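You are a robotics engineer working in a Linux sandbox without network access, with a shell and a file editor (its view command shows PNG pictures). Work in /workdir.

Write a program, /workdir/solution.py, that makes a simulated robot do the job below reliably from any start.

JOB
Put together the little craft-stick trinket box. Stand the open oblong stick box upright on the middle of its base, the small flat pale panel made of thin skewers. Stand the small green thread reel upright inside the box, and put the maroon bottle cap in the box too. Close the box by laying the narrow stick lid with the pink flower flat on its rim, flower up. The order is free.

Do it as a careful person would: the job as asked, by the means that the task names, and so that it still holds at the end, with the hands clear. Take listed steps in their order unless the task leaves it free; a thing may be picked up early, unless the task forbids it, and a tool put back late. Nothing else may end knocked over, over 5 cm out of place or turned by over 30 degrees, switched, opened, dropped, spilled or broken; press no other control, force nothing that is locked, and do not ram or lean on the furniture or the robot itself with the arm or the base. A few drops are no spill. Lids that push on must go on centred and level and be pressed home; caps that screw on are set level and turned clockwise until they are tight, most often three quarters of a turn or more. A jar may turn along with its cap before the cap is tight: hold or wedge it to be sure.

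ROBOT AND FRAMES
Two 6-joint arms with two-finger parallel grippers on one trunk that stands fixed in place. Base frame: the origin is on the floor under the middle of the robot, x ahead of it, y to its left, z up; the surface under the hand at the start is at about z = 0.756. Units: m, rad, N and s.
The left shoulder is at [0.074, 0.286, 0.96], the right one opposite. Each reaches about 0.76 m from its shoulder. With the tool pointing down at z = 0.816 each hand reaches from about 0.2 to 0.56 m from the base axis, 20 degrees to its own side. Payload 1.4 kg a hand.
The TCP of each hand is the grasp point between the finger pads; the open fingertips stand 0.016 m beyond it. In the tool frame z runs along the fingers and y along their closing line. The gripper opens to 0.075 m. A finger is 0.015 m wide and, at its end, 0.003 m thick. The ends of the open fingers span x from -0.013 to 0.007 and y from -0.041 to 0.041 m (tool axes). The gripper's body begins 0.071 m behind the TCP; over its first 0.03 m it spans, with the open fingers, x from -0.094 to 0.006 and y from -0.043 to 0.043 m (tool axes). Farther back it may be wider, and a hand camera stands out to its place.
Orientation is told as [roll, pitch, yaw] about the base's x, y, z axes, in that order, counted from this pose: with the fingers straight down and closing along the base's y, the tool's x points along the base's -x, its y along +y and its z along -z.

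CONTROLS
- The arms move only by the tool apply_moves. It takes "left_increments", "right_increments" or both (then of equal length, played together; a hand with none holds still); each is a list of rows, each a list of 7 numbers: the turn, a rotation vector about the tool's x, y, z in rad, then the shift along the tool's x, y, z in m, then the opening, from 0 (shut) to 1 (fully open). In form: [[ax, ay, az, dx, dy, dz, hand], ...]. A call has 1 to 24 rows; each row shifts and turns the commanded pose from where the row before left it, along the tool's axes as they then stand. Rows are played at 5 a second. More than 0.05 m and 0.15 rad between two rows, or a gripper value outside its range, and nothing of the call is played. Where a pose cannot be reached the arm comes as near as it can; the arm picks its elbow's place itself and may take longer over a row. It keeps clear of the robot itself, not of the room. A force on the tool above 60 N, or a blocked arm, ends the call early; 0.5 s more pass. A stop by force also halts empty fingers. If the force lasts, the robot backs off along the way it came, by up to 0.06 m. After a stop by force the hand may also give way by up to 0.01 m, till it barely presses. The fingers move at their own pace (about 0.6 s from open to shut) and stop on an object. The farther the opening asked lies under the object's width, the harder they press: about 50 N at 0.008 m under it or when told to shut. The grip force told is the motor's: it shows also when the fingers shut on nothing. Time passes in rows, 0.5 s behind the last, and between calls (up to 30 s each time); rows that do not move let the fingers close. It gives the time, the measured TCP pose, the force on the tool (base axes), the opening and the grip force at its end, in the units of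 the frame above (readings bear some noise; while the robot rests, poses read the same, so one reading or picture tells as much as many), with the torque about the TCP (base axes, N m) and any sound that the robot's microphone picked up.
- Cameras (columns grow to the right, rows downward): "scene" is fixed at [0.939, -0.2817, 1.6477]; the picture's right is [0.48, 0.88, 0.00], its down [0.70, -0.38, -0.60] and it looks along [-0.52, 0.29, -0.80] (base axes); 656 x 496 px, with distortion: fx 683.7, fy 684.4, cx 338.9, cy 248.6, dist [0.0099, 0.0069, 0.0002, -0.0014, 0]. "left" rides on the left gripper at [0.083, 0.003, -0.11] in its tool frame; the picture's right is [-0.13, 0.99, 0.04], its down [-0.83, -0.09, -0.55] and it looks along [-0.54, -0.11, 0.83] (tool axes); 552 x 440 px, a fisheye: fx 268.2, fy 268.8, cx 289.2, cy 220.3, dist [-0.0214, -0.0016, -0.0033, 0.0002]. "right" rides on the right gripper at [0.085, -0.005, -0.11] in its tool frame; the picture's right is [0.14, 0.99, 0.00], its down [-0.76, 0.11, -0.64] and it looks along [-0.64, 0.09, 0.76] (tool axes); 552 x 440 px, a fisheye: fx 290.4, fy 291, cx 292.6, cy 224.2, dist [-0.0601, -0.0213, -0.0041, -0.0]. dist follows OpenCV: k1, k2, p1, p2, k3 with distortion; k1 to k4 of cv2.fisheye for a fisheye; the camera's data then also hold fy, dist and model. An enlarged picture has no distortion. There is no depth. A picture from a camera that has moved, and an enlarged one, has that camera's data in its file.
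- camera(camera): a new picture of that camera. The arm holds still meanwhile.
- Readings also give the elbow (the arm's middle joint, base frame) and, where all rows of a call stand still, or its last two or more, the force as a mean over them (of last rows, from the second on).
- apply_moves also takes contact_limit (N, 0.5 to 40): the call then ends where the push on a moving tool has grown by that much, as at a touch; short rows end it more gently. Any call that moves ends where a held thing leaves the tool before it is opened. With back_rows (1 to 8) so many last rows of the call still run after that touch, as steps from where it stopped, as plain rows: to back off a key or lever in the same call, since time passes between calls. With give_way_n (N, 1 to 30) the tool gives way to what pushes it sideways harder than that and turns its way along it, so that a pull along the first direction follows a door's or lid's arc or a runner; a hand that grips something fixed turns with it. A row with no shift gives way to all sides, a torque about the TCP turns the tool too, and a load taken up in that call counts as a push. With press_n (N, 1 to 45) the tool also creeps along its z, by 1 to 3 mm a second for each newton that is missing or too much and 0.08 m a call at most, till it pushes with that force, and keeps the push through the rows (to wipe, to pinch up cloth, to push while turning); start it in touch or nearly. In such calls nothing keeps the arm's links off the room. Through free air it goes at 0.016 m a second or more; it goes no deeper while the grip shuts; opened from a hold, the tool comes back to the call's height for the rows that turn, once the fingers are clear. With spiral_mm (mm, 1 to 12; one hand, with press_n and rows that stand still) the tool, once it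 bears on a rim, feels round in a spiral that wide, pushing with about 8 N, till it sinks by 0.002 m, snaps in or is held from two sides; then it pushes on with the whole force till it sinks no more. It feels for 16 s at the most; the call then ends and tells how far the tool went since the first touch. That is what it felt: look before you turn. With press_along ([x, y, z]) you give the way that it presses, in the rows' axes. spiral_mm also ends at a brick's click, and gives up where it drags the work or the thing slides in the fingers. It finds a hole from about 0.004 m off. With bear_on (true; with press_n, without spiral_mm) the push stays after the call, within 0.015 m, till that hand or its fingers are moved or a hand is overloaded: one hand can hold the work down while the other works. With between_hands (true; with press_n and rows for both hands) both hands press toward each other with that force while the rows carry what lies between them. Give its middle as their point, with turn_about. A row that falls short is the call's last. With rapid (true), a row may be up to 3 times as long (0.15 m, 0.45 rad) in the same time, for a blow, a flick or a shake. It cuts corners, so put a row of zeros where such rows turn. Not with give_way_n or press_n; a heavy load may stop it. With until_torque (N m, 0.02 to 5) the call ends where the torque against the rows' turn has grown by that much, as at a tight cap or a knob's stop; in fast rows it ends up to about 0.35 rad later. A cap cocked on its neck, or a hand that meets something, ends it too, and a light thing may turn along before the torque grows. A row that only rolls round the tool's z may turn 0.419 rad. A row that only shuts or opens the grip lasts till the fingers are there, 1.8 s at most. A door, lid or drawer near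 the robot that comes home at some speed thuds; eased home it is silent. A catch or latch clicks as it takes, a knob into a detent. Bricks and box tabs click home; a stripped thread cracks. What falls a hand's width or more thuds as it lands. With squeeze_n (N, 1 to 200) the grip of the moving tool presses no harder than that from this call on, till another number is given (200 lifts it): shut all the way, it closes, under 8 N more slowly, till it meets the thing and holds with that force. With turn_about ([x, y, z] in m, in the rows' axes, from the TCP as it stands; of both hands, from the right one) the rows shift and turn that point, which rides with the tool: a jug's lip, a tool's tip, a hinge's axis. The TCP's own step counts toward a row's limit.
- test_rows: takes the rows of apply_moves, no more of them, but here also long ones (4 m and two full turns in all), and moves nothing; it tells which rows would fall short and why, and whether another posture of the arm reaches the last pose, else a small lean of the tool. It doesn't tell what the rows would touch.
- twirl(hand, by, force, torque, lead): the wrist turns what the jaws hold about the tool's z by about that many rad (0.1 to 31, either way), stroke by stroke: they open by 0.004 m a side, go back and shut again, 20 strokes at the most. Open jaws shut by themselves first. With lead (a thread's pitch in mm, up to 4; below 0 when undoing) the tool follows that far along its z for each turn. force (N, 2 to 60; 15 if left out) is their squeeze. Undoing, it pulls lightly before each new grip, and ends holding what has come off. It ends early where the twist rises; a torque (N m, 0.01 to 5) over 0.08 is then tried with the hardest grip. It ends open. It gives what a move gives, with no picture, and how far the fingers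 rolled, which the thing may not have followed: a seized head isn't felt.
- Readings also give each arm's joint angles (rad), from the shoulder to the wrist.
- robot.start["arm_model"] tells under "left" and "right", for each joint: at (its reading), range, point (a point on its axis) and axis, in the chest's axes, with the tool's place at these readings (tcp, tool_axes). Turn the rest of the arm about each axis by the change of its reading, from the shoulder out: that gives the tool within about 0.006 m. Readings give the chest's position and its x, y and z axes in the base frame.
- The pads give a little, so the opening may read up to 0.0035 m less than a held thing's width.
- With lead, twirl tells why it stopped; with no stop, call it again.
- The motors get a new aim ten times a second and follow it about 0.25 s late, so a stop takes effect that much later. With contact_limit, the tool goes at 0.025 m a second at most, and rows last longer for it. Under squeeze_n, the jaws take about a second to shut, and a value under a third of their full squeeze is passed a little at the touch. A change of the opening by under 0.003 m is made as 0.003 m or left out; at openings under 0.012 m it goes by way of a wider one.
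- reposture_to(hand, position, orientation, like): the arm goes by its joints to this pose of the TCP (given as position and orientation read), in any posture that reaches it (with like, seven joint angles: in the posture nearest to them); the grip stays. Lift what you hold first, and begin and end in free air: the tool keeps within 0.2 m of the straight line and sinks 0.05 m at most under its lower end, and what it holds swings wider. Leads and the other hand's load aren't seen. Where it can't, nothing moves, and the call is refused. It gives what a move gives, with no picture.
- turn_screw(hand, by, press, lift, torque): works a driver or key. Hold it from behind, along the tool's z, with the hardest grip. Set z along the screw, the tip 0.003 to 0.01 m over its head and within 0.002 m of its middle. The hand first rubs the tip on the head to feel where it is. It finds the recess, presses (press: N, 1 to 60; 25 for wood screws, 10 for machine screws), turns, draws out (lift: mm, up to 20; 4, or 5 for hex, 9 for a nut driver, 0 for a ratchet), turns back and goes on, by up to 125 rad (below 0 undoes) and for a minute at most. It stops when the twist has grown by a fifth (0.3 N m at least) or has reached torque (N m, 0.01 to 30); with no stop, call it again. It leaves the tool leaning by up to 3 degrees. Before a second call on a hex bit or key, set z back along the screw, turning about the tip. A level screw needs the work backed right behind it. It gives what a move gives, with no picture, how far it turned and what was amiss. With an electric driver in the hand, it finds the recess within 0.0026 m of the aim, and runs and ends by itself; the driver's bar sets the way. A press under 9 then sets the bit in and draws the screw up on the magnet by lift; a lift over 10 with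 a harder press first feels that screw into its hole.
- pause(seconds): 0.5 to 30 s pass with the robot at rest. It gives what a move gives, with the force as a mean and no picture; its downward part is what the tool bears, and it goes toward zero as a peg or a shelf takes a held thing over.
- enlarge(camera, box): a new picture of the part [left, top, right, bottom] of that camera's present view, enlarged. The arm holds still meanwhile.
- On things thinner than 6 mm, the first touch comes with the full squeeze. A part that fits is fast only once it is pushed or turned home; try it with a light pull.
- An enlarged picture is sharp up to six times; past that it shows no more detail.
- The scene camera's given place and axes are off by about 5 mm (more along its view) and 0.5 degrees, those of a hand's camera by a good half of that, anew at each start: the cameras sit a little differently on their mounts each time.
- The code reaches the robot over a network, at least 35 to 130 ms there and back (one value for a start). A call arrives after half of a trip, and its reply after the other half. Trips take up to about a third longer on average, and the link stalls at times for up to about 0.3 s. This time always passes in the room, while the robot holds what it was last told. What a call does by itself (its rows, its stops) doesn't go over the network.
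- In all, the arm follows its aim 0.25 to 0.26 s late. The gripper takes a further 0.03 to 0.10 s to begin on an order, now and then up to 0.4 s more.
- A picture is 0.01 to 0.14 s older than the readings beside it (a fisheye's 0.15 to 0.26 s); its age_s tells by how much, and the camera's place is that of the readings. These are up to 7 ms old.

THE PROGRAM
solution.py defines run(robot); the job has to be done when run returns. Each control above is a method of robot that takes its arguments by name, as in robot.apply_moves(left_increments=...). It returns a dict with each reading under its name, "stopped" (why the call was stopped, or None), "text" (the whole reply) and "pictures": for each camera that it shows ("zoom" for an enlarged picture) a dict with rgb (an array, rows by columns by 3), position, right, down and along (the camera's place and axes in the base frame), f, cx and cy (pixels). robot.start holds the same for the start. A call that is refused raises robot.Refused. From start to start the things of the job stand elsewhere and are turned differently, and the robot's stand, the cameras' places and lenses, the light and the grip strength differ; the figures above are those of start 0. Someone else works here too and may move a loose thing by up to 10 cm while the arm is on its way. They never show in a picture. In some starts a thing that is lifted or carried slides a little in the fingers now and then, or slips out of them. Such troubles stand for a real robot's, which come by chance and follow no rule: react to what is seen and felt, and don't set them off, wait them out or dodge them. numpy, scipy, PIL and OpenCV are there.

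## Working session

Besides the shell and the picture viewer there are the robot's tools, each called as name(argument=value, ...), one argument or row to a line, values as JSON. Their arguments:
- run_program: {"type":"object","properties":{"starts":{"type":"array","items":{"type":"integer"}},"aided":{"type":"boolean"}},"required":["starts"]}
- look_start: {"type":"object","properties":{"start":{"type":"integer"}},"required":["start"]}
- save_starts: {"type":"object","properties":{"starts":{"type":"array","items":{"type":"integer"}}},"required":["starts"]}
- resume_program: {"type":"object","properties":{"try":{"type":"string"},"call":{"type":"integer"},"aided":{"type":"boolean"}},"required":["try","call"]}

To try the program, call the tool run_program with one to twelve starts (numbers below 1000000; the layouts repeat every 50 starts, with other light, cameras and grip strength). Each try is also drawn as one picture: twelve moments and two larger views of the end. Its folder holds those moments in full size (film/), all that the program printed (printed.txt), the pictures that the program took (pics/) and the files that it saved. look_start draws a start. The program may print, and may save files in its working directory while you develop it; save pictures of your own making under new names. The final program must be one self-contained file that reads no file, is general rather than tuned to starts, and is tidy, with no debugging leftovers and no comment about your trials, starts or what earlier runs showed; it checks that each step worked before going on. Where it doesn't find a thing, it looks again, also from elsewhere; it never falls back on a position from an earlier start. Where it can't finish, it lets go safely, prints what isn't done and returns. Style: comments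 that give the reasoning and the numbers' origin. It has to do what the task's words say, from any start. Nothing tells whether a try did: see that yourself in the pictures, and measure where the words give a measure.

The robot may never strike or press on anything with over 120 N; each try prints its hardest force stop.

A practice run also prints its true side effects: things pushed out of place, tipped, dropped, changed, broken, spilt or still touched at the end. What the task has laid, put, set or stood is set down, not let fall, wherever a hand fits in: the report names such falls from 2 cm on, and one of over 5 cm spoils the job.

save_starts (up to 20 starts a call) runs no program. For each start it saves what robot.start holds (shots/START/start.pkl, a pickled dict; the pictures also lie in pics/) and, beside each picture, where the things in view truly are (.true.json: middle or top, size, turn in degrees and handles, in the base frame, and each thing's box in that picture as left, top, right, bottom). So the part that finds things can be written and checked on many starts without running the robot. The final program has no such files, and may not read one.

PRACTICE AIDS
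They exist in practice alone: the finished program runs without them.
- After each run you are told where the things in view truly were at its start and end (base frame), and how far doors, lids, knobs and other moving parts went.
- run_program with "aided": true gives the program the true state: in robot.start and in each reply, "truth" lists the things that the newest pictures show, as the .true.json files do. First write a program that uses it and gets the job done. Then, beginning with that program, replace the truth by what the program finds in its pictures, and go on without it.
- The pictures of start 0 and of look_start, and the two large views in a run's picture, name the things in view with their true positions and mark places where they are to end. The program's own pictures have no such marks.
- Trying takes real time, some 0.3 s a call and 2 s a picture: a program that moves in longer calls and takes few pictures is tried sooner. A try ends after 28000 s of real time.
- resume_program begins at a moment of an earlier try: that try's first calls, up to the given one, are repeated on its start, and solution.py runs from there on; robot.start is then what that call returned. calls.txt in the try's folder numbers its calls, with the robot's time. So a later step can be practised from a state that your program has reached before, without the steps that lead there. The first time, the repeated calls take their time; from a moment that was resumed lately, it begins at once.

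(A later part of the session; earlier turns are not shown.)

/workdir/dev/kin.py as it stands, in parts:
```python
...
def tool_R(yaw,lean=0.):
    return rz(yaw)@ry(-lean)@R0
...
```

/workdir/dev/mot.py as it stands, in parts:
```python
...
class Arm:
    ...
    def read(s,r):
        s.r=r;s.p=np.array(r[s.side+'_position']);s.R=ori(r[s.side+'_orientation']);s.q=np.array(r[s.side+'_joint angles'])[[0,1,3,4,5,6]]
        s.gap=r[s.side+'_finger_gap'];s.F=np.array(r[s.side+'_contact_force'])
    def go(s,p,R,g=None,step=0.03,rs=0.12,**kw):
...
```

View /workdir/dev/a.png

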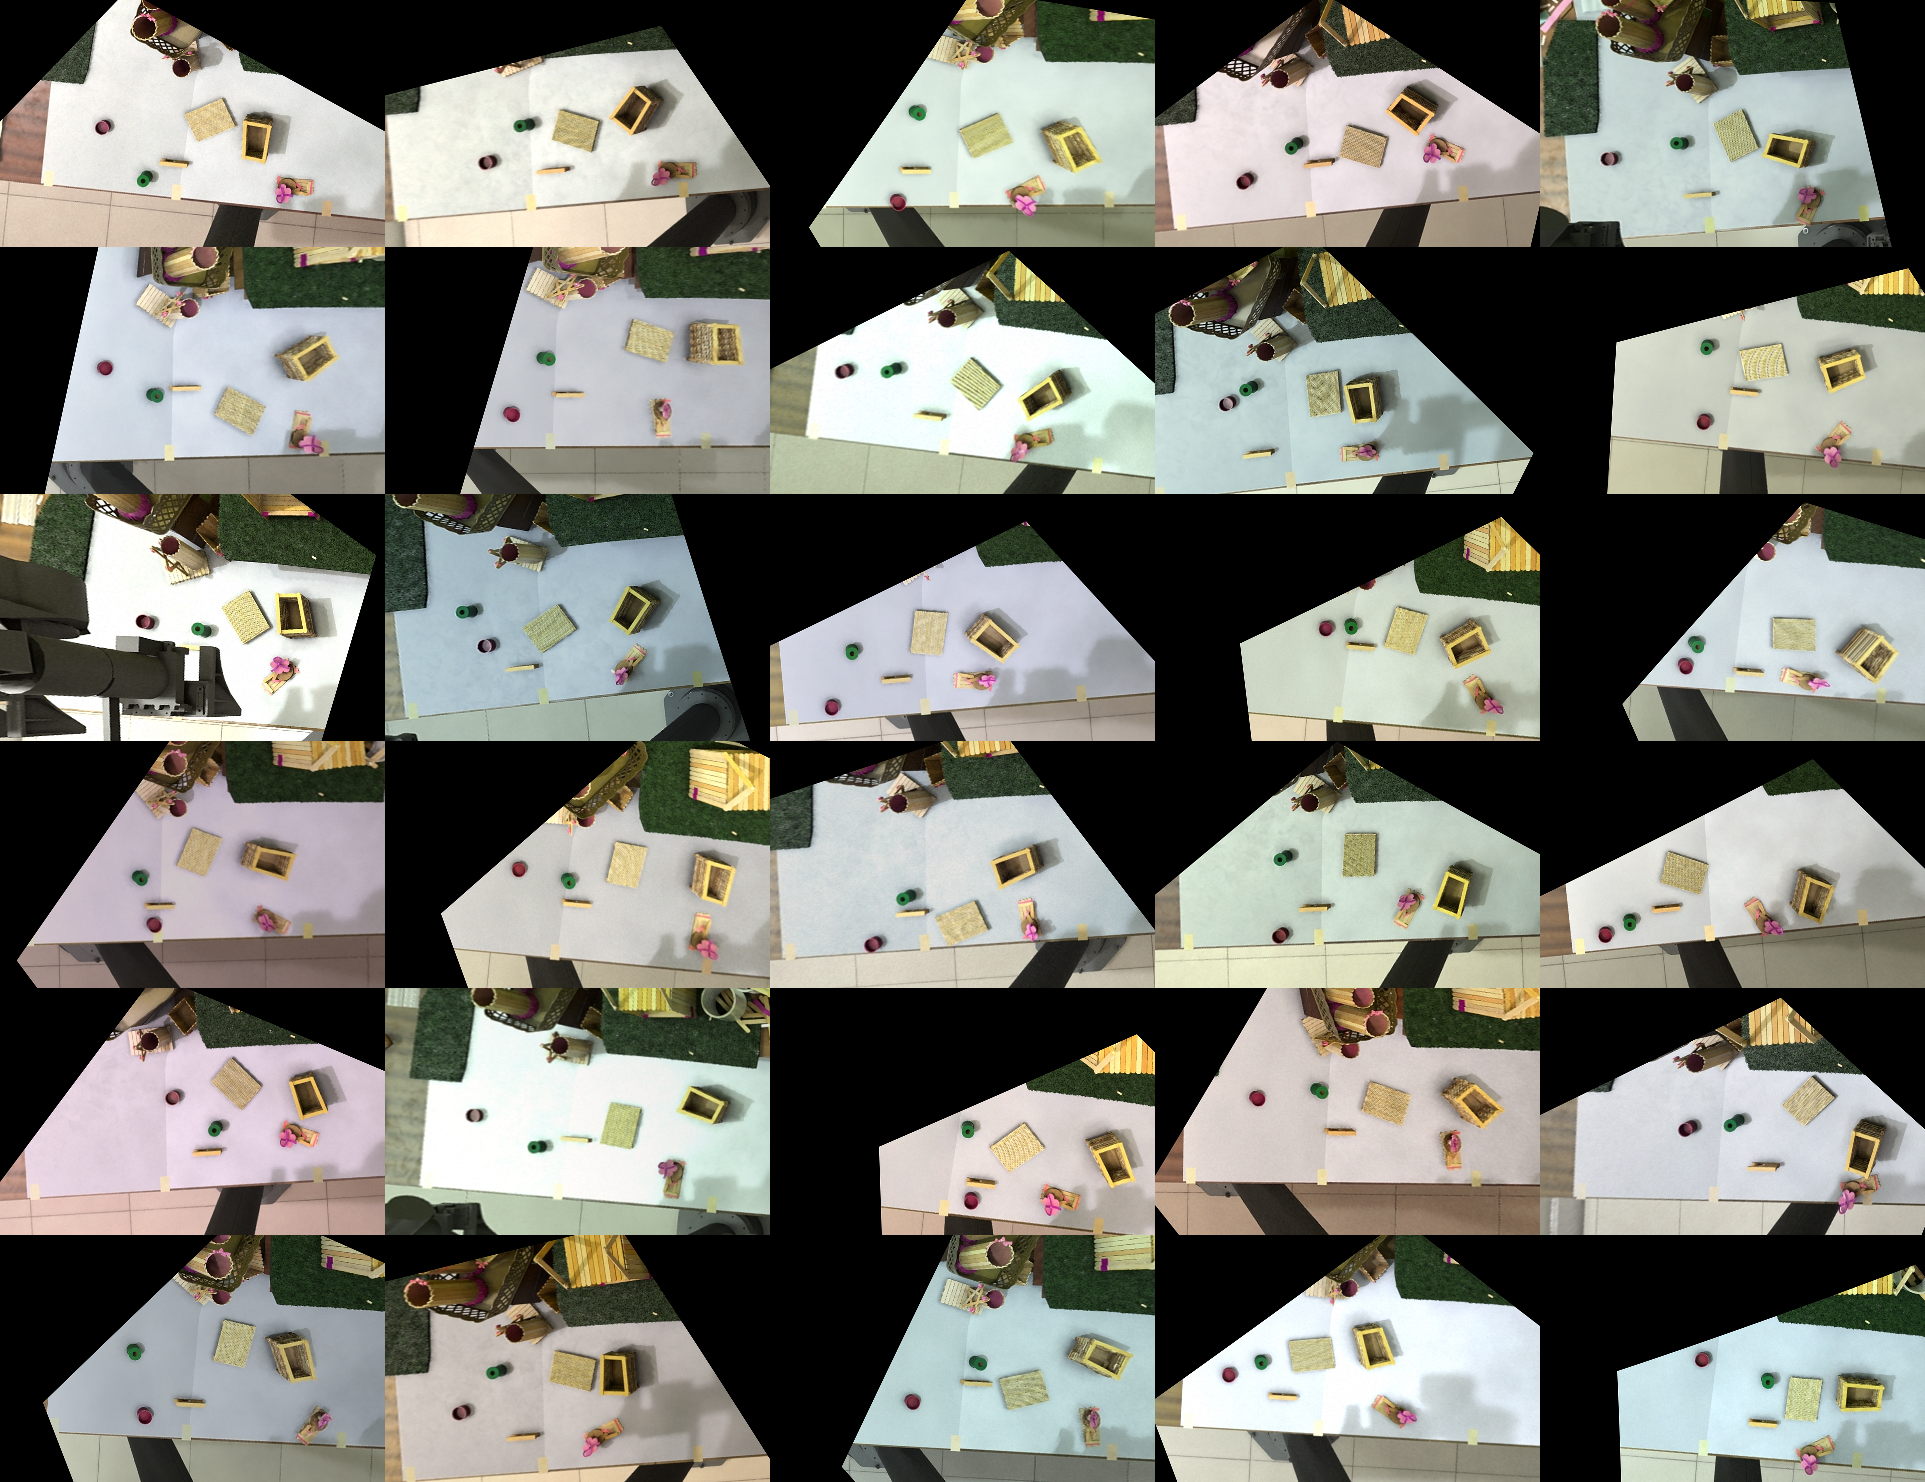

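```bash
mkdir -p /workdir/src; cd /workdir; cat > src/a_head.py <<'E'
"""Puts the craft-stick trinket box together."""
import cv2
import numpy as np
from scipy.spatial import ConvexHull
from scipy.spatial.transform import Rotation

MM = 0.001
DEG = np.pi / 180
UP = np.array([0.0, 0.0, 1.0])


class Trouble(Exception):
    """A step did not work out; the job looks at the table again and goes on from what it sees."""


# ---------------------------------------------------------------- poses (4 x 4 matrices)

def turn(vector):
    return cv2.Rodrigues(np.asarray(vector, float))[0]


def turn_of(R):
    return Rotation.from_matrix(R[:3, :3]).as_rotvec()


def pose(place=(0, 0, 0), R=np.eye(3)):
    T = np.eye(4)
    T[:3, :3], T[:3, 3] = R, place
    return T


def flat(x, y, z=0.0, yaw=0.0):
    return pose((x, y, z), turn(UP * yaw))


def inv(T):
    return pose(-T[:3, :3].T @ T[:3, 3], T[:3, :3].T)


def apply(T, points):
    return np.asarray(points) @ T[:3, :3].T + T[:3, 3]


def nudge(T, step):
    """T shifted by step[:3] and turned about its own origin by step[3:], along the outer axes."""
    return pose(T[:3, 3] + step[:3], turn(step[3:]) @ T[:3, :3])


def step_to(T, goal):
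    return np.r_[goal[:3, 3] - T[:3, 3], turn_of(goal[:3, :3] @ T[:3, :3].T)]


def raised(T, height):
    return pose(T[:3, 3] + UP * height, T[:3, :3])


def yaw_of(T):
    return np.arctan2(T[1, 0] - T[0, 1], T[0, 0] + T[1, 1])


def tilt_of(T):
    return np.arccos(np.clip(T[2, 2], -1, 1))


def levelled(T):
    return flat(*T[:3, 3], yaw_of(T))


def apart(A, B):
    return np.linalg.norm(A[:2, 3] - B[:2, 3])


def wrap(angle, period=2 * np.pi):
    return (angle + period / 2) % period - period / 2


def ramp(value, low, high):
    return np.clip((value - low) / (high - low), 0, 1)


E
cat > src/b_vision.py <<'E'
# ---------------------------------------------------------------- pictures

class Picture:
    """A camera picture, white-balanced on the paper that covers the table, with its colour maps."""

    def __init__(self, data):
        self.data, self.f = data, data["f"]
        axes = np.c_[data["right"], data["down"], data["along"]]
        self.pose = pose(data["position"], Rotation.from_matrix(axes).as_matrix())
        self.rgb = (data["rgb"] / self.paper_white(data["rgb"])).astype(np.float32)
        self.size = np.array(self.rgb.shape[1::-1])
        r, g, b = np.moveaxis(self.rgb, 2, 0)
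        light = self.rgb.mean(2)
        level = light + 0.1
        colour = np.ptp(self.rgb, axis=2) / level
        # Differences over the light level hardly change in a shadow. Shaded paper keeps over
        # 0.4 of its light and under 0.2 of colour; the palest wood has 0.26 of colour.
        self.maps = {
            "yellow": (r + g) / 2 - b,
            "wood": ((r + g) / 2 - b) / level,
            "green": (g - r) / level + 0.3 * (1 - light),
            "red": (r - g) / level + 0.3 * (1 - light),
            "pink": (r + b / 2 - 1.5 * g) / level,
            "dark": 1 - light,
            "paper": ramp(light, 0.3, 0.45) * ramp(colour, 0.3, 0.18),
        }

    @staticmethod
    def paper_white(rgb):
        pixels = rgb[::4, ::4].reshape(-1, 3).astype(np.float32) + 1
        light = pixels.mean(1)
        pale = (pixels.max(1) < 1.35 * pixels.min(1)) & (light > 60)
        if pale.sum() < 50:
            return np.full(3, 220.0)
        return np.median(pixels[pale & (light >= np.percentile(light[pale], 60))], axis=0)

    def project(self, points):
        """Pixels of points given in the camera's axes."""
        x, y, z = np.moveaxis(points, -1, 0)
        dist = self.data.get("dist")
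        if self.data.get("model") == "fisheye":
            r = np.hypot(x, y) + 1e-12
            angle = np.minimum(np.arctan2(r, z), 1.45)
            scale = angle * np.polyval(np.r_[dist[::-1], 1], angle ** 2) / r
            x, y = x * scale, y * scale
        else:
            x, y = x / np.maximum(z, MM), y / np.maximum(z, MM)
            if dist is not None:
                k1, k2, p1, p2, k3 = dist
                r2 = np.minimum(x * x + y * y, 1)
                scale = 1 + r2 * (k1 + r2 * (k2 + r2 * k3))
                x, y = (x * scale + 2 * p1 * x * y + p2 * (r2 + 2 * x * x),
                        y * scale + 2 * p2 * x * y + p1 * (r2 + 2 * y * y))
        return np.stack([self.data["cx"] + self.f * x, self.data["cy"] + self.data.get("fy", self.f) * y], -1)

    def shows(self, pixels, border=4):
        return ((pixels > border) & (pixels < self.size - 1 - border)).all(-1)


def sample(image, pixels):
    return cv2.remap(image, pixels.astype(np.float32), None, cv2.INTER_LINEAR, borderMode=cv2.BORDER_REPLICATE)


# ---------------------------------------------------------------- outlines of the things

def line(a, b, low, high, colour, count, trim=0.0):
    """Outline points from a to b, the thing on their left (mm). The outline runs at height
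    `low` where that side faces the camera and at `high` where it faces away."""
    a, b = np.array(a, float), np.array(b, float)
    length = np.linalg.norm(b - a)
    along = (b - a) / length
    return [((*(a + along * s), low), (*(a + along * s), high), (along[1], -along[0], 0), colour)
            for s in np.linspace(trim, length - trim, count)]


def arc(centre, radius, low, high, colour, count, span=(0, 360), taper=0.0):
    angles = np.linspace(*span, count, endpoint=span[1] - span[0] < 360) * DEG
    return [((*(centre + (radius - taper) * n), low), (*(centre + radius * n), high), (*n, 0), colour)
            for n in np.c_[np.cos(angles), np.sin(angles)]]


def ring(centre, radius, height, count):
    return [point for _, point, _, _ in arc(centre, radius, height, height, None, count)]


def prism(corners, low, high):
    return [(x, y, z) for x, y, *_ in corners for z in (low, high)]


def solid(points):
    """The faces of the convex body round these points (mm)."""
    return np.unique(ConvexHull(np.array(points, float) * MM).equations.round(9), axis=0)


def hidden(eye, points, faces, margin=0.0):
    """Which points a convex body hides from the eye."""
    slope = (points - eye) @ faces[:, :3].T
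    meet = (margin - faces[:, :3] @ eye - faces[:, 3]) / np.where(np.abs(slope) < 1e-12, 1e-12, slope)
    return np.where(slope < 0, meet, 0).max(-1).clip(0) < np.where(slope < 0, 1, meet).min(-1).clip(None, 1)


class Outline:
    """Edges of a thing in its own frame, with those of its parts that can hide them."""

    def __init__(self, edges, parts=()):
        near, far, normal, colour = zip(*edges)
        self.near, self.far = np.array(near) * MM, np.array(far) * MM
        self.normal, self.colour, self.parts = np.array(normal), np.array(colour), parts

    def points(self, eye):
        side = self.far - self.near
        outward = self.normal - UP * ((side * self.normal).sum(1) / np.maximum(side[:, 2], 1e-9))[:, None]
        return np.where((((eye - self.near) * outward).sum(1) > 0)[:, None], self.near, self.far)

    def in_view(self, seen, blockers, margin=2 * MM):
        """Which edge points nothing hides; `seen` and the blockers' poses are in the camera's axes."""
        eye = inv(seen)[:3, 3]
        points = self.points(eye)
        clear = np.ones(len(points), bool)
        for faces in self.parts:
            clear &= ~hidden(eye, points, faces)
        for place, faces in blockers:
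            clear &= ~hidden(inv(place)[:3, 3], apply(inv(place) @ seen, points), faces, margin)
        return clear


# ---------------------------------------------------------------- finding an outline in a picture

def search(picture, thing, plane, extent, yaws, blockers=(), cell=2 * MM, count=4):
    """The best poses of a thing that stands on `plane` (camera's axes) within +-extent of its
    origin, as (score, pose in the plane). The picture is redrawn from above at each height at
    which the thing has edges, so that trying a place is only a shift of these views."""
    pad = int(np.ceil((thing.radius + 12 * MM) / cell))
    nx, ny = (int(e / cell) for e in extent)
    grid = np.stack(np.meshgrid(np.arange(-nx - pad, nx + pad + 1), np.arange(-ny - pad, ny + pad + 1),
                                [0], indexing="ij"), -1)[:, :, 0] * cell
    blur = max(0.5, 0.4 * cell * picture.f / np.linalg.norm(plane[:3, 3]))
    layers, views = {}, {}

    def view(colour, point):
        level = round(point[2] / cell)
        if level not in layers:
            points = apply(plane, grid + UP * level * cell)
            pixels = picture.project(points)
            layers[level] = pixels, picture.shows(pixels)
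            for place, faces in blockers:
                layers[level][1][hidden(inv(place)[:3, 3], apply(inv(place), points), faces, 3 * MM)] = False
        if (colour, level) not in views:
            pixels, shown = layers[level]
            values = sample(cv2.GaussianBlur(picture.maps[colour], (0, 0), blur), pixels)
            views[colour, level] = np.where(shown, values, np.float32("nan"))
        i, j = np.round(point[:2] / cell).astype(int) + pad
        return views[colour, level][i:i + 2 * nx + 1, j:j + 2 * ny + 1]

    scores = []
    for yaw in yaws:
        spin, outline = flat(0, 0, 0, yaw), thing.outline
        points = outline.points(inv(plane @ spin)[:3, 3])
        use = np.flatnonzero(outline.in_view(plane @ spin, ()))[::2]
        edges, areas = np.zeros((2, 2 * nx + 1, 2 * ny + 1), np.float32)
        for point, out, colour in zip(apply(spin, points[use]), apply(spin, outline.normal[use]), outline.colour[use]):
            step = view(colour, point - 3 * MM * out) - view(colour, point + 3 * MM * out)
            edges += np.where(step == step, np.clip(step / 0.16, -1, 1), 0.3)
        for colour, low, high, point in thing.patches:
            value = view(colour, apply(spin, np.array(point) * MM))
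            areas += np.where(value == value, ramp(value, low, high), 0.5)
        scores.append(edges / len(use) * areas / len(thing.patches))
    best, best_yaw, found = np.max(scores, 0), np.argmax(scores, 0), []
    for _ in range(count):
        i, j = np.unravel_index(best.argmax(), best.shape)
        found.append((best[i, j], flat((i - nx) * cell, (j - ny) * cell, 0, yaws[best_yaw[i, j]])))
        best[np.hypot(*np.ogrid[-i:2 * nx + 1 - i, -j:2 * ny + 1 - j]) * cell < 0.6 * thing.radius] = -1
    return [(score, place) for score, place in found if score > 0.15]


class Edges:
    """The colour steps that a picture has within `reach` of an outline."""

    def __init__(self, picture, outline, seen, reach, blockers):
        self.picture, self.points = picture, outline.points(inv(seen)[:3, 3])
        pixels, beside, outside = (picture.project(apply(seen, self.points + 0.1 * MM * way))
                                   for way in (0, np.cross(outline.normal, UP), outline.normal))
        along = (beside - pixels) / (np.linalg.norm(beside - pixels, axis=1, keepdims=True) + 1e-12)
        self.across = np.c_[along[:, 1], -along[:, 0]]
        self.across *= np.sign(((outside - pixels) * self.across).sum(1, keepdims=True))
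        self.visible = picture.shows(pixels) & outline.in_view(seen, blockers)
        self.pixel = np.median(np.linalg.norm(apply(seen, self.points), axis=1)) / picture.f

        # The thing's own colour, averaged over 1.2 mm on either side, picks the step ...
        width, most = max(2, round(1.2 * MM / self.pixel)), max(3, round(reach / self.pixel))
        offsets = np.arange(-most - width - 3, most + width + 4)
        lanes = [(pixels + k * max(1, 0.4 * MM / self.pixel) * along)[:, None] + offsets[:, None] * self.across[:, None]
                 for k in (-1, 0, 1)]
        profile = np.zeros(lanes[0].shape[:2], np.float32)
        for colour in set(outline.colour):
            own = outline.colour == colour
            profile[own] = np.mean([sample(picture.maps[colour], lane[own]) for lane in lanes], 0)
        step = cv2.filter2D(profile, -1, np.r_[np.ones(width), 0, -np.ones(width)][None] / width)
        rows = np.arange(len(step))
        at = (step * np.exp(-0.5 * (offsets / (1.2 * most)) ** 2) * (np.abs(offsets) <= most)).argmax(1)
        self.weight = ramp(step[rows, at], 0.04, 0.12) * self.visible

        # ... and the steepest change between the two colours that meet there places it finely.
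        at = np.clip(at, width + 3, len(offsets) - width - 4)
        rgb = np.mean([sample(picture.rgb, lane) for lane in lanes], 0)
        blend = np.einsum("nsc,nc->ns", rgb, rgb[rows, at - width] - rgb[rows, at + width])
        slope = cv2.filter2D(blend, -1, np.array([[0.5, 1, 0, -1, -0.5]])).clip(0)
        slope_near = slope * (np.abs(np.arange(len(offsets)) - at[:, None]) <= max(2, width // 2 + 1))
        at = np.clip(slope_near.argmax(1), 1, len(offsets) - 2)
        a, b, c = (slope[rows, at + k] for k in (-1, 0, 1))
        shift = offsets[at] + np.clip(0.5 * (c - a) / np.maximum(2 * b - a - c, 1e-6), -1, 1)
        self.pixels = pixels + shift[:, None] * self.across

    def misfit(self, seen):
        return ((self.picture.project(apply(seen, self.points)) - self.pixels) * self.across).sum(1) * self.pixel


def fit(picture, outline, place, spread, blockers=(), reaches=(5, 4, 3, 2, 1.2, 1.2)):
    """Lays an outline on the picture's edges. place(x) is its pose in the camera's axes, and
    `spread` is how far x is expected to be from zero. Returns x, its covariance, and the share
    of the visible outline that lies on an edge (0 where too little is in view to tell)."""
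    x, prior = np.zeros(len(spread)), np.diag(np.array(spread, float) ** -2)
    for reach in np.array(reaches) * MM:
        edges = Edges(picture, outline, place(x), reach, blockers)
        misfit = edges.misfit(place(x))
        slopes = np.array([edges.misfit(place(x + d)) - misfit for d in np.eye(len(x)) * 1e-5]).T / 1e-5
        for power in (1, 2, 2, 2):
            trust = (1 + (misfit / max(reach / 4, 0.7 * edges.pixel)) ** 2) ** -power
            weight = edges.weight * trust / max(0.5 * MM, 1.5 * edges.pixel) ** 2
            certainty = slopes.T @ (slopes * weight[:, None]) + prior
            x = x - np.linalg.solve(certainty, slopes.T @ (weight * misfit) + prior @ x)
            misfit = edges.misfit(place(x))
    good = (np.abs(misfit) < max(0.6 * MM, edges.pixel)) & (edges.weight > 0.5)
    return x, np.linalg.inv(certainty), good.sum() / max(edges.visible.sum(), 0.4 * len(good))


E
cat > src/c_things.py <<'E'
# ---------------------------------------------------------------- the things (mm, measured in enlarged pictures)
# Each frame has its origin under the middle of the thing, x along its length and z up.

class Thing:
    """`patches` are points that should have a colour, as (map, none, full, point); `body` is a
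    list of point sets whose hulls fill the thing; `spin` is the turn after which it looks alike."""

    def __init__(self, name, outline, patches, body, spin):
        self.name, self.outline, self.patches, self.spin = name, outline, patches, spin
        self.solids = [solid(part) for part in body]
        self.corners = np.vstack(body) * MM
        self.radius, self.height = np.hypot(*self.corners.T[:2]).max(), self.corners[:, 2].max()
        self.yaws = np.arange(0, spin, 8 * DEG) if spin else [0.0]


def patches(colour, none, full, points):
    return [(colour, none, full, point) for point in points]


def sides(corners):
    return zip(corners, corners[1:] + corners[:1])


# The box is a little wider at its +x end. Its long rim sticks lie on the short ones.
BOX_OUTSIDE = [(-48.6, -29.7), (46.7, -35.2), (51.7, 34.8), (-42.4, 29.4)]
BOX_INSIDE = [(-39.2, -21.7), (39.0, -26.2), (42.6, 25.7), (-34.6, 21.3)]
BOX_FLOOR, BOX_SEAT, BOX_TOP = 9.0, 43.8, 45.3


def make_box():
    edges = []
    for k, (outer, inner) in enumerate(zip(sides(BOX_OUTSIDE), sides(BOX_INSIDE))):
        top, count = (BOX_SEAT, 14) if k % 2 else (BOX_TOP, 22)
        edges += line(*outer, top - 1.4, top, "yellow", count, 9.5)
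        edges += line(*inner[::-1], top - 0.4, top, "yellow", count, 2)
    rim = [point for side in sides(list((np.array(BOX_OUTSIDE) + BOX_INSIDE) / 2))
           for _, point, _, _ in line(*side, BOX_TOP, BOX_TOP, None, 5, 5)]
    inside = [(x, y, BOX_TOP) for x in (-25, 0, 25) for y in (-12, 12)]
    return Thing("box", Outline(edges), patches("yellow", 0.15, 0.3, rim) + patches("paper", 1, 0, inside),
                 [prism(BOX_OUTSIDE, 0, BOX_TOP)], 2 * np.pi)


PANEL_CORNERS = [(-55.9, 39.4), (-51.4, -39.2), (56.4, -39.5), (50.9, 41.6)]
PANEL_TOP = 7.0


def make_panel():
    edges = []
    # Cross sticks stand out near the ends of the long sides, so those stretches are left out.
    for side, low, high, trim in zip(sides(PANEL_CORNERS), (2.7, 4.8, 3.7, 4.5), (5.6, 6.3, 6.3, 5.2), (4, 16, 4, 16)):
        edges += line(*side, low, high, "wood", 24, trim)
    inside = [(x, y, 6) for x in (-42, -14, 14, 42) for y in (-28, 0, 28)]
    around = [(x, y, 6) for x in (-64, 64) for y in (-25, 0, 25)] + [(x, y, 6) for x in (-35, 0, 35) for y in (-49, 49)]
    return Thing("panel", Outline(edges), patches("wood", 0.1, 0.22, inside) + patches("paper", 0, 1, around),
                 [prism(PANEL_CORNERS, 0, PANEL_TOP)], 2 * np.pi)


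def make_lid():
    """A plate of sticks 1.7 thick with a pink stripe at its narrow end and a brown disc at the
    other; the flower stands over the disc, and a stick lies aslant along the +y side."""
    edges = line((-45, -17.5), (45, -23), 0.1, 1.7, "wood", 26, 9) + line((45, 22.2), (-45, 17.9), 0.1, 1.7, "wood", 22, 1)
    for across in (-1, -1 / 3, 1 / 3, 1):
        edges += arc((-44.6, 13.3 * across + 0.2), 4.3, 0.1, 1.7, "wood", 5, (130, 230))
        if across > -1:
            edges += arc((46.5, 18.3 * across - 0.4), 4.3, 0.1, 1.7, "wood", 5, (-50, 50))
    edges += line((-42.5, 17), (-44.9, -17), 2, 2, "pink", 12, 2) + arc((20.4, 0.6), 24.1, 3.8, 3.8, "dark", 20, (150, 300))
    flower = [(30.4 + x, 9.6 + 0.93 * y, z + 0.37 * y) for x, y, _ in ring((0, 0), 22, 0, 12) for z in (18.6, 21.6)]
    stick = prism([(-36, 22), (-36, 12), (4, 8), (4, 19)], 2, 7)
    plate = prism([(-49, -17.5), (51, -23), (51, 22.2), (-49, 17.9)], 0, 3)
    colours = (patches("pink", 0.1, 0.3, ring((30.4, 9.6), 12, 19, 10))
               + patches("wood", 0.1, 0.25, [(x, y, 2) for x in (-35, -22, -9) for y in (-12, 0)])
               + patches("paper", 0, 1, [(x, y, 1) for x in (-40, -15) for y in (-27, 29)]))
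    return Thing("lid", Outline(edges, [solid(flower), solid(stick)]), colours, [plate, flower], 2 * np.pi)


def make_round(name, colour, radius, height, taper):
    colours = patches(colour, 0.2, 0.4, ring((0, 0), 12, height / 2, 12)) + patches("paper", 0, 1, ring((0, 0), 28, height / 2, 12))
    return Thing(name, Outline(arc((0, 0), radius, 0.2, height - 0.2, colour, 60, taper=taper)), colours,
                 [prism(ring((0, 0), radius, 0, 12), 0, height)], 0)


BOX, PANEL, LID = make_box(), make_panel(), make_lid()
REEL, CAP = make_round("reel", "green", 16.0, 20.0, 0.1), make_round("cap", "red", 17.5, 12.0, 0.9)
THINGS = BOX, PANEL, LID, REEL, CAP


E
python - <<'E'
import numpy as np
np.set_printoptions(precision=1,suppress=True)
def rot(P,a,o=(0,0)):
    a=np.radians(a);return (np.array(P)-o)@np.array([[np.cos(a),-np.sin(a)],[np.sin(a),np.cos(a)]])
O=[(-47.3,-34.3),(48.2,-34.8),(49.5,35.4),(-44.2,25.1)];I=[(-38.3,-25.8),(40,-26.2),(40.9,25.8),(-36,17.4)]
print(np.mean(O,0),np.mean(I,0))
print(rot(O,3,(1.6,-2.2)).round(1).tolist(),rot(I,3,(1.6,-2.2)).round(1).tolist())
P=[(-43.2,-53.1),(35.5,-54),(43.3,53.5),(-37.9,53.7)];print(np.mean(P,0));print(rot(P,86.5,(-0.6,0)).round(1).tolist())
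E
```

```text
[ 1.6 -2.1] [ 1.7 -2.2]
[[-50.5, -29.5], [44.8, -35.0], [49.8, 35.0], [-44.3, 29.7]] [[-41.1, -21.5], [37.1, -26.0], [40.7, 25.9], [-36.5, 21.5]]
[-0.6  0. ]
[[-55.6, 39.3], [-51.7, -39.3], [56.1, -40.6], [51.3, 40.5]]
```

```bash
cd /workdir; python - <<'E'
s=open('src/c_things.py').read()
s=s.replace("[(-48.6, -29.7), (46.7, -35.2), (51.7, 34.8), (-42.4, 29.4)]","[(-50.5, -29.5), (44.8, -35.0), (49.8, 35.0), (-44.3, 29.7)]")
s=s.replace("[(-39.2, -21.7), (39.0, -26.2), (42.6, 25.7), (-34.6, 21.3)]","[(-41.1, -21.5), (37.1, -26.0), (40.7, 25.9), (-36.5, 21.5)]")
s=s.replace("[(-55.9, 39.4), (-51.4, -39.2), (56.4, -39.5), (50.9, 41.6)]","[(-55.6, 39.3), (-51.7, -39.3), (56.1, -40.6), (51.3, 40.5)]")
open('src/c_things.py','w').write(s)
E
cat > dev/lib.py <<'E'
import glob,pickle,json,time,sys,os
for _f in sorted(glob.glob('/workdir/src/[a-y]_*.py')): exec(compile(open(_f).read(),_f,'exec'))
exec(open('/workdir/dev/dbg.py').read())
E
cat > dev/dbg.py <<'E'
np.set_printoptions(linewidth=200,suppress=True,precision=1)
TN={'stick box':('box',flat(.0016,-.0022,0,3*DEG)),'skewer panel':('panel',flat(-.0006,0,0,86.5*DEG)),'flower lid':('lid',flat(-.001,-.003,0,-6*DEG)),'green thread reel':('reel',np.eye(4)),'maroon bottle cap':('cap',np.eye(4)),'clamping peg':('peg',np.eye(4))}
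def truths(L):
    return {TN[t['name']][0]:flat(*t['centre'][:2],t['foot_top_z'][0],t['yaw']*DEG)@TN[t['name']][1] for t in L if 'centre' in t and t['name'] in TN}
def overlay(pic,items,blockers=(),im=None):
    im=pic.data['rgb'].copy() if im is None else im
    for outline,M in items:
        e=Edges(pic,outline,M,1.2*MM,blockers);r=e.misfit(M)
        for p,o,w,rr in zip(pic.project(apply(M,e.points)),e.visible,e.weight,r):
            if o: cv2.circle(im,tuple(int(v) for v in p*8),12,(0,0,255) if w>0.5 and abs(rr)<max(0.6*MM,e.pixel) else (255,0,0),-1,cv2.LINE_AA,3)
    return im
def sheet(ims,path,cols=4,size=(480,480)):
    ims=[cv2.resize(i,size,interpolation=cv2.INTER_AREA) for i in ims];ims+=[ims[0]*0]*(-len(ims)%cols)
    cv2.imwrite(path,np.vstack([np.hstack(ims[i:i+cols]) for i in range(0,len(ims),cols)])[...,::-1])
E
cat > dev/t2.py <<'E'
exec(open('/workdir/dev/lib.py').read())
for s in range(30):
    S=pickle.load(open(f'shots/{s}/start.pkl','rb'));pic=Picture(S['pictures']['scene'])
    T=truths(json.load(open(f'shots/{s}/pics/000_scene.true.json'))['things'])
    plane=flat(0.5,0,0.76);out=f'{s:2d} ';t0=time.time()
    for th in THINGS:
        c=search(pic,th,inv(pic.pose)@plane,(0.28,0.5),th.yaws)
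        c=[(sc,plane@p) for sc,p in c]
        good=[(i,sc,p) for i,(sc,p) in enumerate(c) if th.name in T and apart(p,T[th.name])<0.035]
        bad=max([sc for sc,p in c if th.name not in T or apart(p,T[th.name])>0.035],default=0)
        out+=f'| {th.name} '+(f'#{good[0][0]} {good[0][1]:.2f} {wrap(yaw_of(good[0][2])-yaw_of(T[th.name]))/DEG if th.spin else 0:4.0f}' if good else ' MISS      ')+f' {bad:.2f} '
    print(out,round(time.time()-t0,1))
E
python dev/t2.py
```

```text
 0 | box #0 1.00   -2 0.31 | panel #0 1.00  180 0.71 | lid #0 0.96   -1 0.31 | reel #0 1.00    0 0.41 | cap #0 1.00    0 0.71  2.8
 1 | box #0 1.00   -2 0.22 | panel #0 1.00  180 0.61 | lid #0 0.87   -6 0.30 | reel #0 0.95    0 0.31 | cap #0 1.00    0 0.69  2.8
 2 | box #0 0.98    0 0.30 | panel #0 0.99  180 0.59 | lid #0 0.82   -0 0.32 | reel #0 1.00    0 0.36 | cap #0 0.84    0 0.59  2.8
 3 | box #0 1.00   -3 0.19 | panel #0 0.98   -2 0.74 | lid #0 0.85   -7 0.33 | reel #0 0.97    0 0.00 | cap #0 1.00    0 0.69  2.9
 4 | box #0 1.00   -1 0.24 | panel #0 0.95   -0 0.71 | lid #0 0.76   -5 0.40 | reel #0 1.00    0 0.36 | cap #0 1.00    0 0.67  2.8
 5 | box #0 0.92    4 0.26 | panel #0 0.99 -178 0.60 | lid #0 0.88   -7 0.36 | reel #0 1.00    0 0.39 | cap #0 1.00    0 0.76  2.8
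 6 | box #0 0.91    1 0.49 | panel #0 0.99    0 0.76 | lid #0 0.72    2 0.34 | reel #0 0.98    0 0.38 | cap #0 1.00    0 0.62  2.7
 7 | box #0 0.99    2 0.31 | panel #0 0.96   -1 0.63 | lid #0 0.94   -2 0.33 | reel #0 0.94    0 0.00 | cap #0 1.00    0 0.71  2.8
 8 | box #0 1.00   -3 0.31 | panel #0 0.96  178 0.79 | lid #0 0.89    2 0.36 | reel #0 0.98    0 0.39 | cap #0 0.76    0 0.74  2.8
 9 | box #0 1.00    1 0.32 | panel #0 0.86    0 0.82 | lid #0 0.91   -6 0.30 | reel #0 1.00    0 0.42 | cap #0 1.00    0 0.59  2.8
10 | box #0 0.99   -3 0.30 | panel #0 0.92    2 0.68 | lid #0 0.74   -4 0.36 | reel #0 0.96    0 0.34 | cap #0 1.00    0 0.73  2.9
11 | box #0 1.00   -1 0.29 | panel #0 0.99  180 0.69 | lid #0 0.98    0 0.53 | reel #0 0.93    0 0.39 | cap #0 0.91    0 0.70  2.9
12 | box #0 0.97    4 0.22 | panel #0 0.98   -1 0.60 | lid #0 0.95    1 0.28 | reel #0 1.00    0 0.35 | cap #0 1.00    0 0.69  2.9
13 | box #0 1.00   -1 0.37 | panel #0 1.00  178 0.76 | lid #0 0.95    1 0.30 | reel #0 1.00    0 0.35 | cap #0 1.00    0 0.76  2.9
14 | box #0 0.90    2 0.28 | panel #0 1.00 -179 0.69 | lid #0 0.85   -1 0.31 | reel #0 1.00    0 0.33 | cap #0 1.00    0 0.64  3.0
15 | box #0 0.94    1 0.35 | panel #0 1.00    1 0.67 | lid #0 0.77   -2 0.31 | reel #0 1.00    0 0.40 | cap #0 0.96    0 0.74  3.0
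16 | box #0 0.96    3 0.37 | panel #0 0.99 -178 0.69 | lid #0 0.95   -5 0.35 | reel #0 1.00    0 0.37 | cap #0 1.00    0 0.55  3.0
17 | box #0 1.00    0 0.25 | panel #0 0.97 -179 0.72 | lid #0 0.94   -2 0.31 | reel #0 0.97    0 0.47 | cap #0 0.99    0 0.67  2.9
18 | box #0 1.00   -2 0.24 | panel #0 1.00   -2 0.71 | lid #0 0.91    0 0.34 | reel #0 0.99    0 0.00 | cap #0 0.99    0 0.70  2.8
19 | box #0 0.99    2 0.24 | panel #0 1.00    0 0.68 | lid #0 0.89    1 0.31 | reel #0 1.00    0 0.46 | cap #0 1.00    0 0.66  2.7
20 | box #0 1.00    0 0.23 | panel #0 1.00    2 0.82 | lid #0 0.97   -3 0.33 | reel #0 1.00    0 0.38 | cap #0 1.00    0 0.61  2.8
21 | box #0 0.97   -4 0.23 | panel #0 1.00    2 0.71 | lid #0 0.87   -2 0.47 | reel #0 1.00    0 0.00 | cap #0 0.82    0 0.78  2.7
22 | box #0 1.00    1 0.39 | panel #0 0.99   -1 0.78 | lid #0 0.91   -5 0.36 | reel #0 1.00    0 0.38 | cap #0 1.00    0 0.56  3.0
23 | box #0 0.96   -1 0.28 | panel #0 1.00 -178 0.70 | lid #0 0.86   -1 0.39 | reel #0 0.98    0 0.36 | cap #0 1.00    0 0.75  2.8
24 | box #0 1.00   -2 0.32 | panel #0 0.98   -2 0.63 | lid #0 0.75   -4 0.30 | reel #0 0.93    0 0.00 | cap #0 0.98    0 0.67  2.8
25 | box #0 0.99    1 0.32 | panel #0 1.00    1 0.64 | lid #0 0.62   -3 0.36 | reel #0 1.00    0 0.35 | cap #0 1.00    0 0.66  2.8
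26 | box #0 1.00    2 0.35 | panel #0 1.00   -1 0.73 | lid #0 0.96   -1 0.42 | reel #0 0.96    0 0.00 | cap #0 1.00    0 0.72  2.8
27 | box #0 0.98    3 0.23 | panel #0 1.00    2 0.75 | lid #0 0.76    1 0.32 | reel #0 1.00    0 0.35 | cap #0 1.00    0 0.61  2.8
28 | box #0 0.99    3 0.18 | panel #0 1.00    1 0.92 | lid #0 0.95    0 0.33 | reel #0 1.00    0 0.36 | cap #0 1.00    0 0.69  2.8
29 | box #0 1.00   -1 0.31 | panel #0 1.00   -1 0.77 | lid #0 0.95    1 0.39 | reel #0 1.00    0 0.41 | cap #0 1.00    0 0.56  2.7
```

```bash
cd /workdir; cat > dev/t3.py <<'E'
exec(open('/workdir/dev/lib.py').read())
ims=[]
for f in ('007_start8','007_start12'):
    L=pickle.load(open(f'runs/{f}/log.pkl','rb'))
    for t in L['tips']:
        if t['gap']>0.02: ims.append(t['zoom']['rgb']);print(t['side'],t['gap'],t['zoom']['f'])
sheet(ims,'dev/a.png')
E
python dev/t3.py
```

```text
right 0.075 590.6
right 0.038 590.6
left 0.075 581.1
left 0.038 582.0
right 0.0751 618.6
right 0.0381 621.9
left 0.0751 602.8
left 0.0381 606.6
```

View /workdir/dev/a.png

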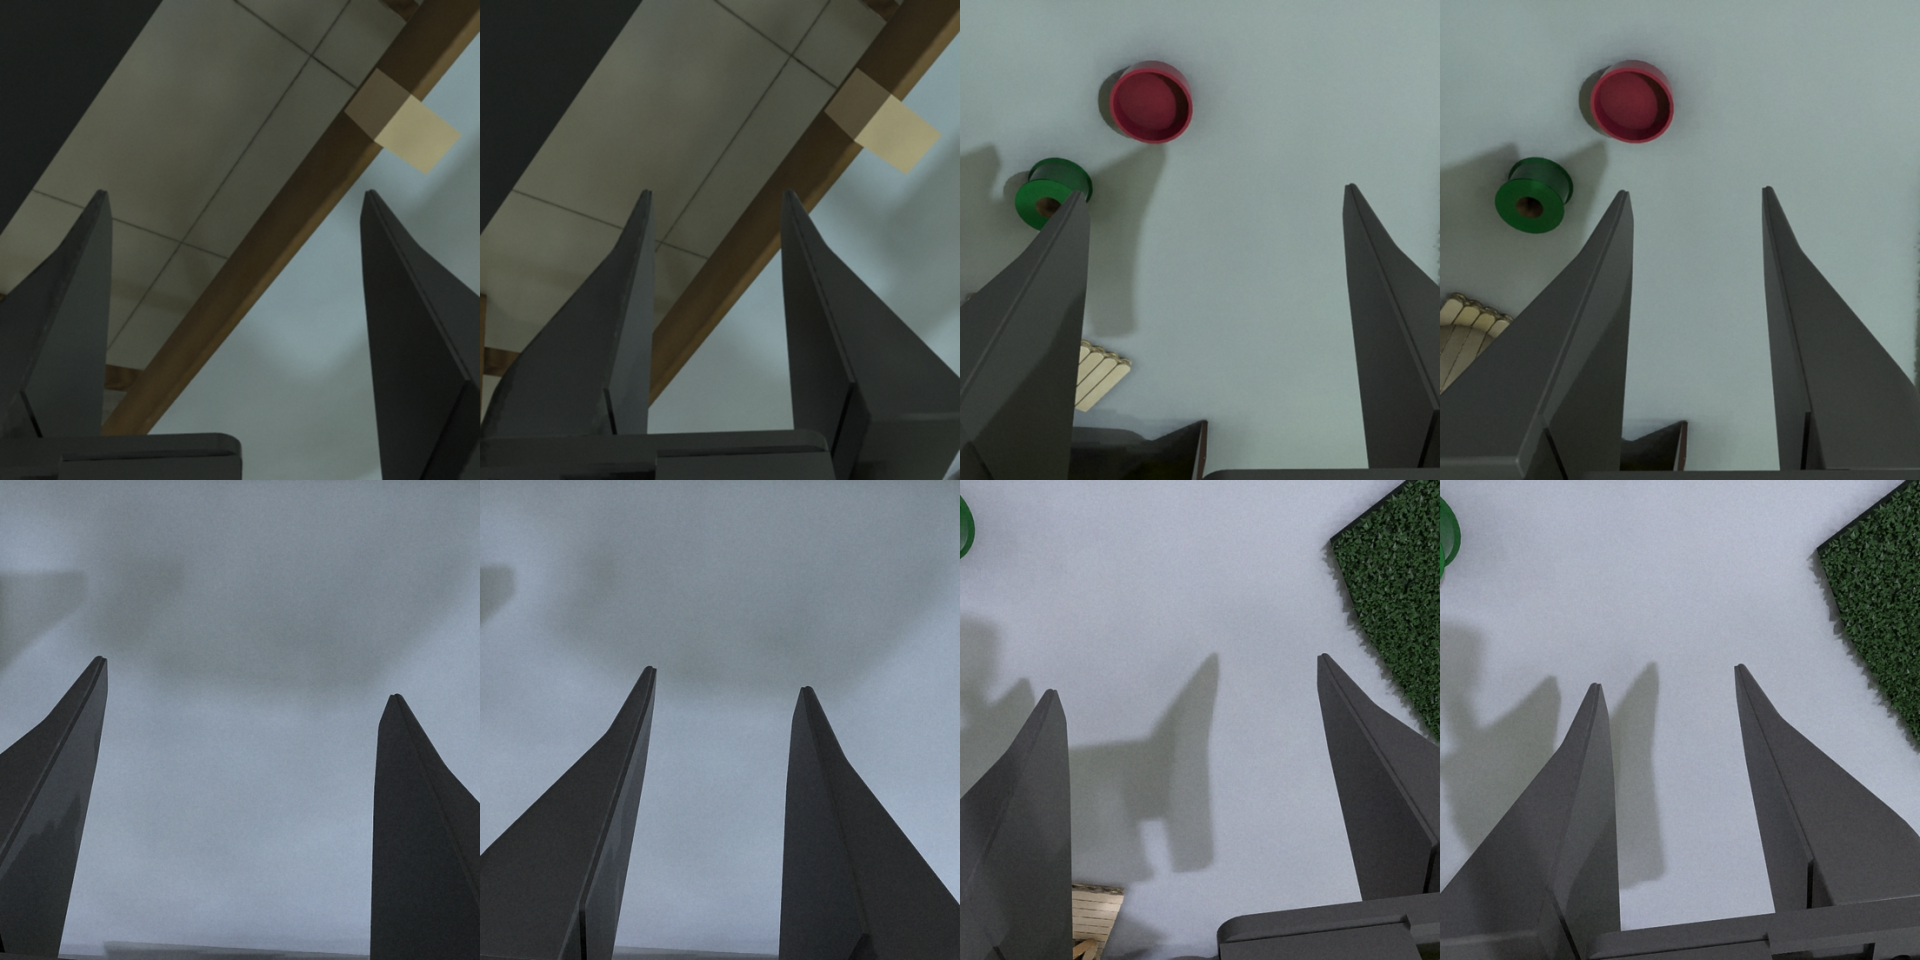

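```bash
cd /workdir; cat > dev/exp5.py <<'E'
def run(robot):
    A={k:Arm(robot,k) for k in ('left','right')};out=[]
    l,r=A['left'],A['right']
    l.go([0.33,0.2,0.98],tool_R(-0.8,0.5));l.go([0.33,0.12,0.95],tool_R(-1.57,0.95))
    for yaw,g in ((0,0.),(0,1.),(-1.57,0.),(-1.57,1.),(1.2,1.)):
        r.go([0.33,-0.2,0.93],tool_R(yaw,0),g);r.go(r.cp,r.cR,g)
        z=robot.enlarge(camera='left',box=[130,40,450,360])['pictures']['zoom']
        out.append(dict(z=z,p=r.p,R=r.R,gap=r.gap))
    pickle.dump(out,open('log.pkl','wb'))
E
cat dev/kin.py dev/mot.py dev/exp5.py > solution.py
```

```text
(no output)
```

run_program(
  starts=[0],
)

```text
start 0: the program ran to its end; ended at 23 s after 17 calls; force stops 0; side effects: none; picture: runs/008_start0/film.png
truly, at the start (base frame, m): stick box middle [0.518, -0.142, 0.779], turned -9.0 degrees; middle of the skewer panel, across the skewers top [0.555, -0.019, 0.763], turned -154.0 degrees; green thread reel middle [0.405, 0.151, 0.766], turned 107.0 degrees; stick box top [0.518, -0.145, 0.765], turned -5.0 degrees; maroon bottle cap middle [0.538, 0.262, 0.762], turned -120.0 degrees; flower lid middle [0.381, -0.241, 0.769], turned 95.0 degrees; peg lever middle [0.443, 0.069, 0.767], turned to -0.0 degrees (shut 0.0, open 16.0); clamping peg middle [0.444, 0.075, 0.76], turned -96.0 degrees; skewer panel middle [0.555, -0.019, 0.76], turned -154.0 degrees
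truly, at the end (base frame, m): stick box middle [0.518, -0.142, 0.779], turned -9.0 degrees; middle of the skewer panel, across the skewers top [0.555, -0.019, 0.763], turned -154.0 degrees; green thread reel middle [0.405, 0.151, 0.766], turned 107.0 degrees; stick box top [0.518, -0.145, 0.765], turned -5.0 degrees; maroon bottle cap middle [0.538, 0.262, 0.762], turned -120.0 degrees; flower lid middle [0.381, -0.241, 0.769], turned 95.0 degrees; peg lever middle [0.443, 0.069, 0.767], turned to -0.0 degrees (shut 0.0, open 16.0); clamping peg middle [0.444, 0.075, 0.76], turned -96.0 degrees; skewer panel middle [0.555, -0.019, 0.76], turned -154.0 degrees; wood chip middle [0.703, -0.327, 0.834], turned -121.0 degrees; pen stand with a star middle [0.737, 0.047, 0.798], turned -171.0 degrees
truly, parts that move: peg lever turns from 0 (shut) to 16 (open) degrees: -0 at the start, -0 to -0 on the way, -0 at the end
```

```bash
cd /workdir; cat > dev/t4.py <<'E'
exec(open('/workdir/dev/lib.py').read())
L=pickle.load(open('runs/008_start0/log.pkl','rb'));ims=[]
for k,d in enumerate(L[:4]):
    pic=Picture(d['z']);T=pose(d['p'],d['R']);res=0.0005
    a=np.arange(-0.13,0.13,res);z=np.arange(-0.22,0.04,res);Aa,Z=np.meshgrid(a,z)
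    P=np.stack([Aa,0*Aa,Z],-1) if k<2 else np.stack([0*Aa,Aa,Z],-1)
    im=sample(d['z']['rgb'],pic.project(apply(inv(pic.pose)@T,P)))
    im=(255*(im/255.)**0.55).astype(np.uint8)
    for i in range(0,520,40):
        for j in range(20,520,40): cv2.drawMarker(im,(j,i),(255,0,0) if j==260 or i==440 else (0,0,255),cv2.MARKER_CROSS,5,1)
    ims.append(im);print(apply(inv(T),pic.pose[:3,3])*1e3)
sheet(ims,'dev/a.png',2,(780,780))
E
python dev/t4.py
```

```text
[ -4.  460.7 -13.3]
[ -1.7 460.2 -12.4]
[458.8   1.3 -19.7]
[458.9  -0.6 -18.8]
```

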